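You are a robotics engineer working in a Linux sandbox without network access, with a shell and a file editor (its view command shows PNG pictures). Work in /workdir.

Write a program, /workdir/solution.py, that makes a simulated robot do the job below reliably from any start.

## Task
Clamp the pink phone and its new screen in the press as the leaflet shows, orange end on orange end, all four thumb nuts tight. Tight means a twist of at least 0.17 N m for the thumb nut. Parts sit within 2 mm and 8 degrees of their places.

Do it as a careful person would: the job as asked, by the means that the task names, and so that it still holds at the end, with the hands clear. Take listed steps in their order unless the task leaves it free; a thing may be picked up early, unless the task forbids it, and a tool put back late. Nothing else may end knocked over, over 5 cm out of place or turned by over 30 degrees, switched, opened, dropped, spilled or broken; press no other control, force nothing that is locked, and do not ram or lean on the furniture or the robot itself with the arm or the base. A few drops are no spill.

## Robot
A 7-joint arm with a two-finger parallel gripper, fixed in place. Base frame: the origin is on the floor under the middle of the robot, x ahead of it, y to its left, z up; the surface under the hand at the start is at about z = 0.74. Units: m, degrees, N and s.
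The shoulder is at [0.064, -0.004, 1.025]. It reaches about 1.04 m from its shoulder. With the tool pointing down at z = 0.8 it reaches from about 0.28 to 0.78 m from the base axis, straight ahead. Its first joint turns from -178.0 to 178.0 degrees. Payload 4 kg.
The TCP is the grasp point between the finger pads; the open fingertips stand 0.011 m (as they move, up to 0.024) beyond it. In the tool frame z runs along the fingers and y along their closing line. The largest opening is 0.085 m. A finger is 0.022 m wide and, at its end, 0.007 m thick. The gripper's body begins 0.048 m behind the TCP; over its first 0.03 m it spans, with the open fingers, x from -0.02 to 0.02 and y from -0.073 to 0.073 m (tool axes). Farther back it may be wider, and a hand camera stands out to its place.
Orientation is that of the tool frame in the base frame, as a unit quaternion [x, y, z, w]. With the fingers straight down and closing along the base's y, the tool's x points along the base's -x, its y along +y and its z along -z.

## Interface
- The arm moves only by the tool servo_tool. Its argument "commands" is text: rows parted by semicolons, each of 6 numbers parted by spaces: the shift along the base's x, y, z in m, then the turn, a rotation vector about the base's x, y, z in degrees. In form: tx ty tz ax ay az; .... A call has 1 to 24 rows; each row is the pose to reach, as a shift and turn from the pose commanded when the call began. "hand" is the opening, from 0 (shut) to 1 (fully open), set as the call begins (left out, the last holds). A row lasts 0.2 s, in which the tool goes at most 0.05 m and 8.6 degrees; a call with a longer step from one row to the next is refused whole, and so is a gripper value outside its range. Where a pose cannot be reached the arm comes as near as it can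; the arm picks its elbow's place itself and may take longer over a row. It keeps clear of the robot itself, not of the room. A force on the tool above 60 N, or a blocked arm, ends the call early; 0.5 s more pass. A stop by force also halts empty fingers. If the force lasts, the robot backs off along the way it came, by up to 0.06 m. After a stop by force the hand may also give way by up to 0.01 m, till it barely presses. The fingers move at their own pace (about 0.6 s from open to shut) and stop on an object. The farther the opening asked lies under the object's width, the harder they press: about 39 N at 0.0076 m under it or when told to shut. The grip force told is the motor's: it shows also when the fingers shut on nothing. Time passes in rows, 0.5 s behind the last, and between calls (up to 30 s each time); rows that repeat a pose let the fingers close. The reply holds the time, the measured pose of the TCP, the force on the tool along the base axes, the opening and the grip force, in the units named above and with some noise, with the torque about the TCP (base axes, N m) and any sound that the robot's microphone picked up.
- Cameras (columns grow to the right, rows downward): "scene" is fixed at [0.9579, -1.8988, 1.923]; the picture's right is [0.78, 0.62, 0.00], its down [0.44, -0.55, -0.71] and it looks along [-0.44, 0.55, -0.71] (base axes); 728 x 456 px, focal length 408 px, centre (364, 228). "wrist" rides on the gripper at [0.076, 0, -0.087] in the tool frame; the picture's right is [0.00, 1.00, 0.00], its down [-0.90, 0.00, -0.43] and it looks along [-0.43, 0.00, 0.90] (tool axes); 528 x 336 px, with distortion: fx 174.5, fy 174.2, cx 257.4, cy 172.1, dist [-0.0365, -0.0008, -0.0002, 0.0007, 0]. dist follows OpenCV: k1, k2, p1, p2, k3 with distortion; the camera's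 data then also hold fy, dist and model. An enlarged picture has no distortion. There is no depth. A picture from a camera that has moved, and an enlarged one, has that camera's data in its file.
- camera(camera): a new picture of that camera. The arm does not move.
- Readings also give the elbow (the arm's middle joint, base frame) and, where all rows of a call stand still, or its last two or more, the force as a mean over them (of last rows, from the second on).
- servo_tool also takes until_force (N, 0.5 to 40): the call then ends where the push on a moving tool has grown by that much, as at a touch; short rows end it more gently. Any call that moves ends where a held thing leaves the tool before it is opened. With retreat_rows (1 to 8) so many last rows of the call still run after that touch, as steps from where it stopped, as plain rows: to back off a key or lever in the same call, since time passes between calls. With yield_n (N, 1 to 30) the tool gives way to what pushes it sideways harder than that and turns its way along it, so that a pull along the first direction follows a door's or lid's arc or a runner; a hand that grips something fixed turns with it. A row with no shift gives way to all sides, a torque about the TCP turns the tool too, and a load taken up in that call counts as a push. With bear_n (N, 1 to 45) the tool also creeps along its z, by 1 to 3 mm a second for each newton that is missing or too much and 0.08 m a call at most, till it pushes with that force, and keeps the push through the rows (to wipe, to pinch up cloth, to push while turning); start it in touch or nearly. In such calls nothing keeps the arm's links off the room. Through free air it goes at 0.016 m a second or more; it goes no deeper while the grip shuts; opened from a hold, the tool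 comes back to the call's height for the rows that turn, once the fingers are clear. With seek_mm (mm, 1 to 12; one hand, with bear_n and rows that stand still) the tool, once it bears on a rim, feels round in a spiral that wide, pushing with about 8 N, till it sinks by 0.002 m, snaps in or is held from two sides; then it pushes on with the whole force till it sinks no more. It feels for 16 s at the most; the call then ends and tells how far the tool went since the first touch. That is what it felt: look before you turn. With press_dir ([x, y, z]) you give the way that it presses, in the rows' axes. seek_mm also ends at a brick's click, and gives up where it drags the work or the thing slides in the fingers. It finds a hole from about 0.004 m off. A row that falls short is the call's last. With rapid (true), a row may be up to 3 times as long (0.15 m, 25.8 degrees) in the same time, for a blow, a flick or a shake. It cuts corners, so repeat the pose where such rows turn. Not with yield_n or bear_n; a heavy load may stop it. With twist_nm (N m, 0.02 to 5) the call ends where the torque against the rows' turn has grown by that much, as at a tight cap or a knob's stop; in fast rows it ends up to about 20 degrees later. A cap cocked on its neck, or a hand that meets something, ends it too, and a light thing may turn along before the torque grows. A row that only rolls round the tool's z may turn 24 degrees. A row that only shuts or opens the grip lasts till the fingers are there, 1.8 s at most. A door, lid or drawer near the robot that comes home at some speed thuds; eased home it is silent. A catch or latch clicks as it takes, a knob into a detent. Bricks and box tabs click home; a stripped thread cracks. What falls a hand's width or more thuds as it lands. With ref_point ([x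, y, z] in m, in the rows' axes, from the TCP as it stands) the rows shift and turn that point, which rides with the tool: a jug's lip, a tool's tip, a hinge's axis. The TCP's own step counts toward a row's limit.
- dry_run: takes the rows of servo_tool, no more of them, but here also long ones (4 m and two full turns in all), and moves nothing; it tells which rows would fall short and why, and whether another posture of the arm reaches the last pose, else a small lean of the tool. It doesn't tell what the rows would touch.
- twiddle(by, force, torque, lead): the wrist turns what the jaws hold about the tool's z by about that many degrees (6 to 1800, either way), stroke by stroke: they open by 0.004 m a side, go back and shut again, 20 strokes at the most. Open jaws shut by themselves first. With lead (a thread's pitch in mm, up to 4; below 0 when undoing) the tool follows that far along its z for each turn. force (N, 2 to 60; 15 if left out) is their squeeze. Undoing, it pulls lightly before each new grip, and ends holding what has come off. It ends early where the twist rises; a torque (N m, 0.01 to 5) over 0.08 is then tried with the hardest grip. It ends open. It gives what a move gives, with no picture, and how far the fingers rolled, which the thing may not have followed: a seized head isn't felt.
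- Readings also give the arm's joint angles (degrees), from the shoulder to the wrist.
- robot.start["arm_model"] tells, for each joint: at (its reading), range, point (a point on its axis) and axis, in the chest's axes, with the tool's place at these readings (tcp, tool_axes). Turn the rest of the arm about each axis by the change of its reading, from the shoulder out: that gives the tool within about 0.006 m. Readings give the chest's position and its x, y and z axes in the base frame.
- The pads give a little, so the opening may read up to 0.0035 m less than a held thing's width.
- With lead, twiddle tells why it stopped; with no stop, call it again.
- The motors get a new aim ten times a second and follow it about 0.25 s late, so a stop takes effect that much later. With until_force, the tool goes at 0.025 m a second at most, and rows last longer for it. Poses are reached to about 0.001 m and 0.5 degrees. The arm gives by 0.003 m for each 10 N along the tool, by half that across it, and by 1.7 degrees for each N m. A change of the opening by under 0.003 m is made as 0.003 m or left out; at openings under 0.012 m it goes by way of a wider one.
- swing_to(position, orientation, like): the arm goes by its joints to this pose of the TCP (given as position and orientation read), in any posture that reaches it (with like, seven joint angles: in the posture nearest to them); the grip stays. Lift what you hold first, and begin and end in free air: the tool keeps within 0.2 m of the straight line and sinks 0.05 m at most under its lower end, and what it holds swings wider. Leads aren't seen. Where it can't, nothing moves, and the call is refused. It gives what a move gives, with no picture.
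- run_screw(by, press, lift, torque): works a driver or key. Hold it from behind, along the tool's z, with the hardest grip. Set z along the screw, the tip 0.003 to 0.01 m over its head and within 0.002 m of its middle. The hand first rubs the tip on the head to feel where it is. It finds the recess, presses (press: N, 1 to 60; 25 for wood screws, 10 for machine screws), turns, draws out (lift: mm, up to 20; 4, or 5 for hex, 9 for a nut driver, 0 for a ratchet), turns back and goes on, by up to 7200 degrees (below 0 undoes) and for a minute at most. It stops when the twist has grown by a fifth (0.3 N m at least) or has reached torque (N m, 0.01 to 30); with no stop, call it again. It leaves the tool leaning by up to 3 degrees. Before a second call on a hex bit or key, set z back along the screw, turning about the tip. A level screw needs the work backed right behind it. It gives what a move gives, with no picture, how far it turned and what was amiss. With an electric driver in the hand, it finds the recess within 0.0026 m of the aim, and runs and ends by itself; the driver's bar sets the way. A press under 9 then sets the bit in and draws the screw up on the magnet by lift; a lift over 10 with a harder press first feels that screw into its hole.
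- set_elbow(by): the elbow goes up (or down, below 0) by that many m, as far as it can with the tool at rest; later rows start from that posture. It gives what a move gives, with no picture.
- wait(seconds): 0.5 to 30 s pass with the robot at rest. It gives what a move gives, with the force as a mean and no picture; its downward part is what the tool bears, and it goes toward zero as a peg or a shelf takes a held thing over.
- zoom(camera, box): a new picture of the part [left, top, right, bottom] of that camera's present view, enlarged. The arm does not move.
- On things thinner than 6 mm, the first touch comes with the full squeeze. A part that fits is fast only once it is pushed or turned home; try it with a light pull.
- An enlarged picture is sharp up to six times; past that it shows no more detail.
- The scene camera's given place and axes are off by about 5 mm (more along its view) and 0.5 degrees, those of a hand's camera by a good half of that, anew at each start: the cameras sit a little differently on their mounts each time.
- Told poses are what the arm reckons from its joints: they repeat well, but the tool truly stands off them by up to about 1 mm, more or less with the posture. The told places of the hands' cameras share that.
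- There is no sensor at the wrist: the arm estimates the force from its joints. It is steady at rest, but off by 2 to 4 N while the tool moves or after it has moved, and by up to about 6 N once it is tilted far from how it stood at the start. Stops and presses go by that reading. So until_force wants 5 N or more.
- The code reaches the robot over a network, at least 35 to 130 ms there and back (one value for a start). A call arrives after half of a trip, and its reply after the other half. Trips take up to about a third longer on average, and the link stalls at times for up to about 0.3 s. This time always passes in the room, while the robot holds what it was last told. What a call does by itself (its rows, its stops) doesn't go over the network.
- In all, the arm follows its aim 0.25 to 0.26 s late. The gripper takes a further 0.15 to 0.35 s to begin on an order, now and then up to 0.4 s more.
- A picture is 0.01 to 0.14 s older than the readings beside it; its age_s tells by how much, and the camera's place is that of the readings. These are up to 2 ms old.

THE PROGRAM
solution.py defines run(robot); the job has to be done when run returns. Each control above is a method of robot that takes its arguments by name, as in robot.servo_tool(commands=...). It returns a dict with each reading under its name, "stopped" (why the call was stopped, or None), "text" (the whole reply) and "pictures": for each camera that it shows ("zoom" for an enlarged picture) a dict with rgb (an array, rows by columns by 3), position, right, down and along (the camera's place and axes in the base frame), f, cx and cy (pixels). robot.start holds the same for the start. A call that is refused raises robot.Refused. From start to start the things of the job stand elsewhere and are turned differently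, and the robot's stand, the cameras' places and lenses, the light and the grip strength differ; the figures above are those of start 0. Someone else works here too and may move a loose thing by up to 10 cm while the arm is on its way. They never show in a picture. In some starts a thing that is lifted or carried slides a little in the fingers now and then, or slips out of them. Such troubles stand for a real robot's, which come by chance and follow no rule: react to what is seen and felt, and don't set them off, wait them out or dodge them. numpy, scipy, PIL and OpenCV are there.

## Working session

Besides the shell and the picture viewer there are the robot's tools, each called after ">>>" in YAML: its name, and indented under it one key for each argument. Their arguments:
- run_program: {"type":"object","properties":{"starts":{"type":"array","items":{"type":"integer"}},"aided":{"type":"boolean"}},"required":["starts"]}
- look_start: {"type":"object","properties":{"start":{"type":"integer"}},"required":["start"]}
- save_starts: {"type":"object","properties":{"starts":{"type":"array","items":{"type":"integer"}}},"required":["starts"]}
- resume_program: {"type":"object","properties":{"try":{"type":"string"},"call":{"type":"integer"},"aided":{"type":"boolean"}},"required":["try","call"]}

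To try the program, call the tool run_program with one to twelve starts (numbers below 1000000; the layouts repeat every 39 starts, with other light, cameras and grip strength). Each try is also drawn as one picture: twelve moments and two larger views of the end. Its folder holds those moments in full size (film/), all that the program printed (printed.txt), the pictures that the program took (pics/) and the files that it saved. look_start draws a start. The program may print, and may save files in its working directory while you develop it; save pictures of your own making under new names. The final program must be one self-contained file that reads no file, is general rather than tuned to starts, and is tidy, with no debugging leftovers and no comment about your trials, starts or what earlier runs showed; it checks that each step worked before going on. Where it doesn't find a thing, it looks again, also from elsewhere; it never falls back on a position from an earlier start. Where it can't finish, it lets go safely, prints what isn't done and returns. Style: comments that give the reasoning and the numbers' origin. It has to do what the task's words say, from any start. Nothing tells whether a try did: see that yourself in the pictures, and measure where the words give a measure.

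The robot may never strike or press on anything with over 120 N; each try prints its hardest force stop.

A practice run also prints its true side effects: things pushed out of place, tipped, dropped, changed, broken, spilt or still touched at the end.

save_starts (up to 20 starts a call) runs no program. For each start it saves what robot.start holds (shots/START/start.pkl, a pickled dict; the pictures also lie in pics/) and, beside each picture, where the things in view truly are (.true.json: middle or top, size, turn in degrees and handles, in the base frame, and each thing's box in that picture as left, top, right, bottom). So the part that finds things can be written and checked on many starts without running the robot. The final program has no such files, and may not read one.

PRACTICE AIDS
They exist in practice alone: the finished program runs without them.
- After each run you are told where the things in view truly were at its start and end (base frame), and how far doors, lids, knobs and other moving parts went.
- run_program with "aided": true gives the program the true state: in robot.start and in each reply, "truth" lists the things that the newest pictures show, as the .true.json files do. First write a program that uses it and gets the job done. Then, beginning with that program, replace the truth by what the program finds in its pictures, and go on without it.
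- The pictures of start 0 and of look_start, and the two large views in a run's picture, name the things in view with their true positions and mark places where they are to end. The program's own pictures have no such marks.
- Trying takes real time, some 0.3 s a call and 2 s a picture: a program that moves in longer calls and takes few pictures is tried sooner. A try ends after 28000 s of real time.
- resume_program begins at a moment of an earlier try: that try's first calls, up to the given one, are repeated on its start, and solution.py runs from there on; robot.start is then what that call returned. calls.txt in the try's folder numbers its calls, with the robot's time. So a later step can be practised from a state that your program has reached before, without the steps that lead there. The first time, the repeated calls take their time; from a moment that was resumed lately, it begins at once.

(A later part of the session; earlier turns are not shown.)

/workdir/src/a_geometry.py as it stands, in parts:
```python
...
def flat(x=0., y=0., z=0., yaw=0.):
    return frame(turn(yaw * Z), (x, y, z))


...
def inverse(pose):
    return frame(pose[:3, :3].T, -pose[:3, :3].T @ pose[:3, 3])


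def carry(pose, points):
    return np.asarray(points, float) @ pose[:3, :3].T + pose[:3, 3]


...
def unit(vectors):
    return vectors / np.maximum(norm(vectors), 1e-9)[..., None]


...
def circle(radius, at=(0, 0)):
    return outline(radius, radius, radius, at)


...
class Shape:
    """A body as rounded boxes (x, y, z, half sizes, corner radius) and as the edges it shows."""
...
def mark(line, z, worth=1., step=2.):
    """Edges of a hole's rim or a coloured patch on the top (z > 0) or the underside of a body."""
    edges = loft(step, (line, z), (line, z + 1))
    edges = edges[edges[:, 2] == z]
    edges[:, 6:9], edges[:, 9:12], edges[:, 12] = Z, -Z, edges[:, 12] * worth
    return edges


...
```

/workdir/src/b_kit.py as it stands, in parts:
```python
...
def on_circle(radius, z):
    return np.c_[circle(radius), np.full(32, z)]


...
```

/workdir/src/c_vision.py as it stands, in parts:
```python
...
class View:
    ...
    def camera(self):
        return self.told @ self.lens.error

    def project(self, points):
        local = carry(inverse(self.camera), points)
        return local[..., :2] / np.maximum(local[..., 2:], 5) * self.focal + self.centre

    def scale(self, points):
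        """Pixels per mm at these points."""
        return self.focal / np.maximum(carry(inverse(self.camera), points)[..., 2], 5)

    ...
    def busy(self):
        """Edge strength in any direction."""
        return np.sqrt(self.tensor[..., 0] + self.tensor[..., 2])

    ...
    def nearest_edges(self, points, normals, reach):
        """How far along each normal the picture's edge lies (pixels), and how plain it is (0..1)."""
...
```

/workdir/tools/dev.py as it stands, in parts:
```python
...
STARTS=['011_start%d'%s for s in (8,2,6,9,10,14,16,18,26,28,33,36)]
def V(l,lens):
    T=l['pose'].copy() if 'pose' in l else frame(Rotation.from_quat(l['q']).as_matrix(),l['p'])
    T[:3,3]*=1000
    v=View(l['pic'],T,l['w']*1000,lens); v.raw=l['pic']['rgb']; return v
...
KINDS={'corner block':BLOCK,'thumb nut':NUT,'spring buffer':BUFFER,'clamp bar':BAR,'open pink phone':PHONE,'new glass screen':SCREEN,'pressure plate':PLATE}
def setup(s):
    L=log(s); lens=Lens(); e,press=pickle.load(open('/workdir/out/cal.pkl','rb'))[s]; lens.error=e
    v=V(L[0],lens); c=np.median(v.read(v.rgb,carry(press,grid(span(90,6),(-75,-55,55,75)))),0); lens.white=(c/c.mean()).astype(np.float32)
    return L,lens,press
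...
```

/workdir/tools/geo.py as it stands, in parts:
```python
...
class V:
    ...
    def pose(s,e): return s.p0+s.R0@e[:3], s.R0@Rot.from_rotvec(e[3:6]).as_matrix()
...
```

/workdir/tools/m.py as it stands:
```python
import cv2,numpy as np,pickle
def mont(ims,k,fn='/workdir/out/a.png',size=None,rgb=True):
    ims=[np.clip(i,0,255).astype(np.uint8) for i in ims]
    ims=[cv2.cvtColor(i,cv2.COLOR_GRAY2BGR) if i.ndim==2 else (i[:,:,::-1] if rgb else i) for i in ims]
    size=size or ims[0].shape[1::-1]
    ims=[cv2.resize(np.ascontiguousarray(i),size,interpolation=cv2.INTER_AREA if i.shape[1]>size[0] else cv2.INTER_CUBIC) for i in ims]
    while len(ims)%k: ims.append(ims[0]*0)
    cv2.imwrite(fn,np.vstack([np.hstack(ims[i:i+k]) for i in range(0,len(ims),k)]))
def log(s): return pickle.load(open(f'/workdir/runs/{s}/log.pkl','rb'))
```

View /workdir/out/a.png

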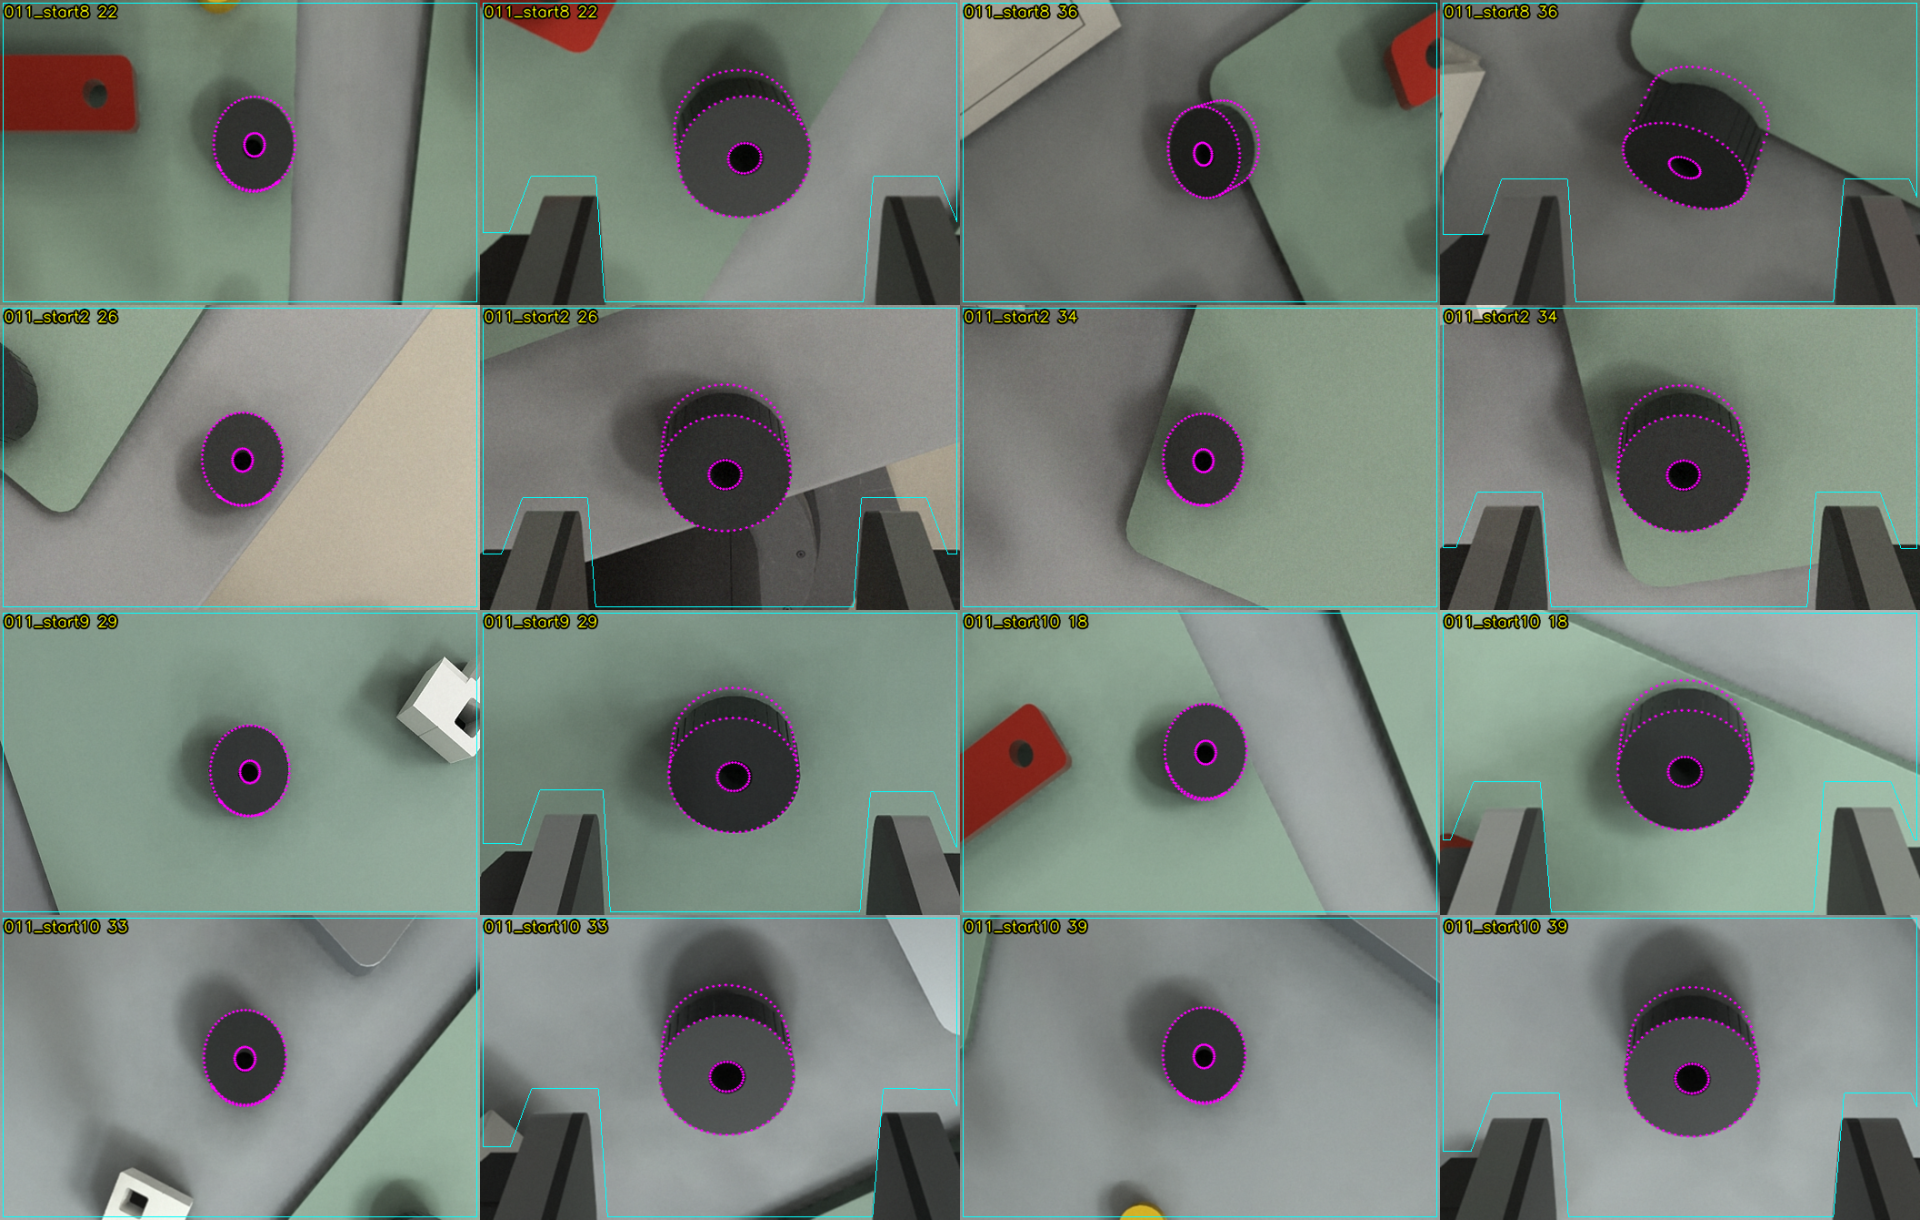

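```bash
cd /workdir/tools; cat > t_dim.py <<'E'
from dev import *
ims=[]
for s,i in (('011_start8',37),('011_start9',34),('011_start9',36),('011_start18',27)):
    L=log(s); im=L[i]['pic']['rgb'].astype(float); ims.append(255*(np.clip(im/110,0,1))**.8)
L=pickle.load(open('../out/phys1.pkl','rb'))
for i in (29,31,35,43): im=L[i]['pic']['rgb'].astype(float); ims.append(255*(np.clip(im/140,0,1))**.8)
L=log('011_start8'); ims.append(L[8]['pic']['rgb'][60:150,220:361])
mont(ims,3)
# signed edge offsets per edge group
import collections
D=collections.defaultdict(list)
for s in STARTS[:8]:
    L,lens,press=setup(s)
    for i,l in enumerate(L[:-1]):
        t=l['tag']
        if isinstance(t,dict) and L[i+1]['tag'] is t and t['tilt']==0:
            kind=KINDS[t['name']]; c=np.array(t['centre'])*1000; vs=[V(l,lens),V(L[i+1],lens)]
            if kind in (NUT,BUFFER):
                r=kind.size[0]/2; H=kind.size[2]; top=Shape([(0,0,0,r,r,H/2,r)],[mark(circle(r),H/2),mark(circle(3 if kind is NUT else 3.4),H/2,2)])
                f=fit(vs,top,flat(*c),(3,3,3,.01,.01,.01),(3,2,1,.7,.5,.5))
                v=vs[1]
                for nm,rad in (('r',r),('hole',3 if kind is NUT else 3.4)):
                    P=carry(f.pose,on_circle(rad,H/2)); n=unit(v.project(carry(f.pose,on_circle(rad+.1,H/2)))-v.project(P)); o,c_=v.nearest_edges(P,n,5); D[kind.name,nm].append(np.median(o/v.scale(P)))
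                hs=np.arange(7,15,.1); e=carry(inverse(f.pose),v.camera[:3,3]); d=unit(e*[1,1,0]); P=carry(f.pose,d*r+(H/2-hs)[:,None]*Z)
                D[kind.name,'h'].append(hs[np.argmax(cv2.remap(v.busy(),v.project(P)[None].astype(np.float32),None,cv2.INTER_CUBIC)[0]*(hs>7))]); D[kind.name,'z'].append((f.pose[2,3]-H/2-740+2.5)%5-2.5)
for k,v in D.items(): print(k,np.percentile(v,[10,50,90]))
E
python3 t_dim.py
```

```text
('thumb nut', 'r') [-0.06 -0.03 -0.01]
('thumb nut', 'hole') [0.19 0.22 0.25]
('thumb nut', 'h') [ 9.63  9.9  10.  ]
('thumb nut', 'z') [-0.18  0.06  0.73]
('buffer', 'r') [-0.03 -0.01  0.03]
('buffer', 'hole') [-0.12 -0.08 -0.06]
('buffer', 'h') [9.6  9.8  9.92]
('buffer', 'z') [-0.07  0.3   0.66]
```

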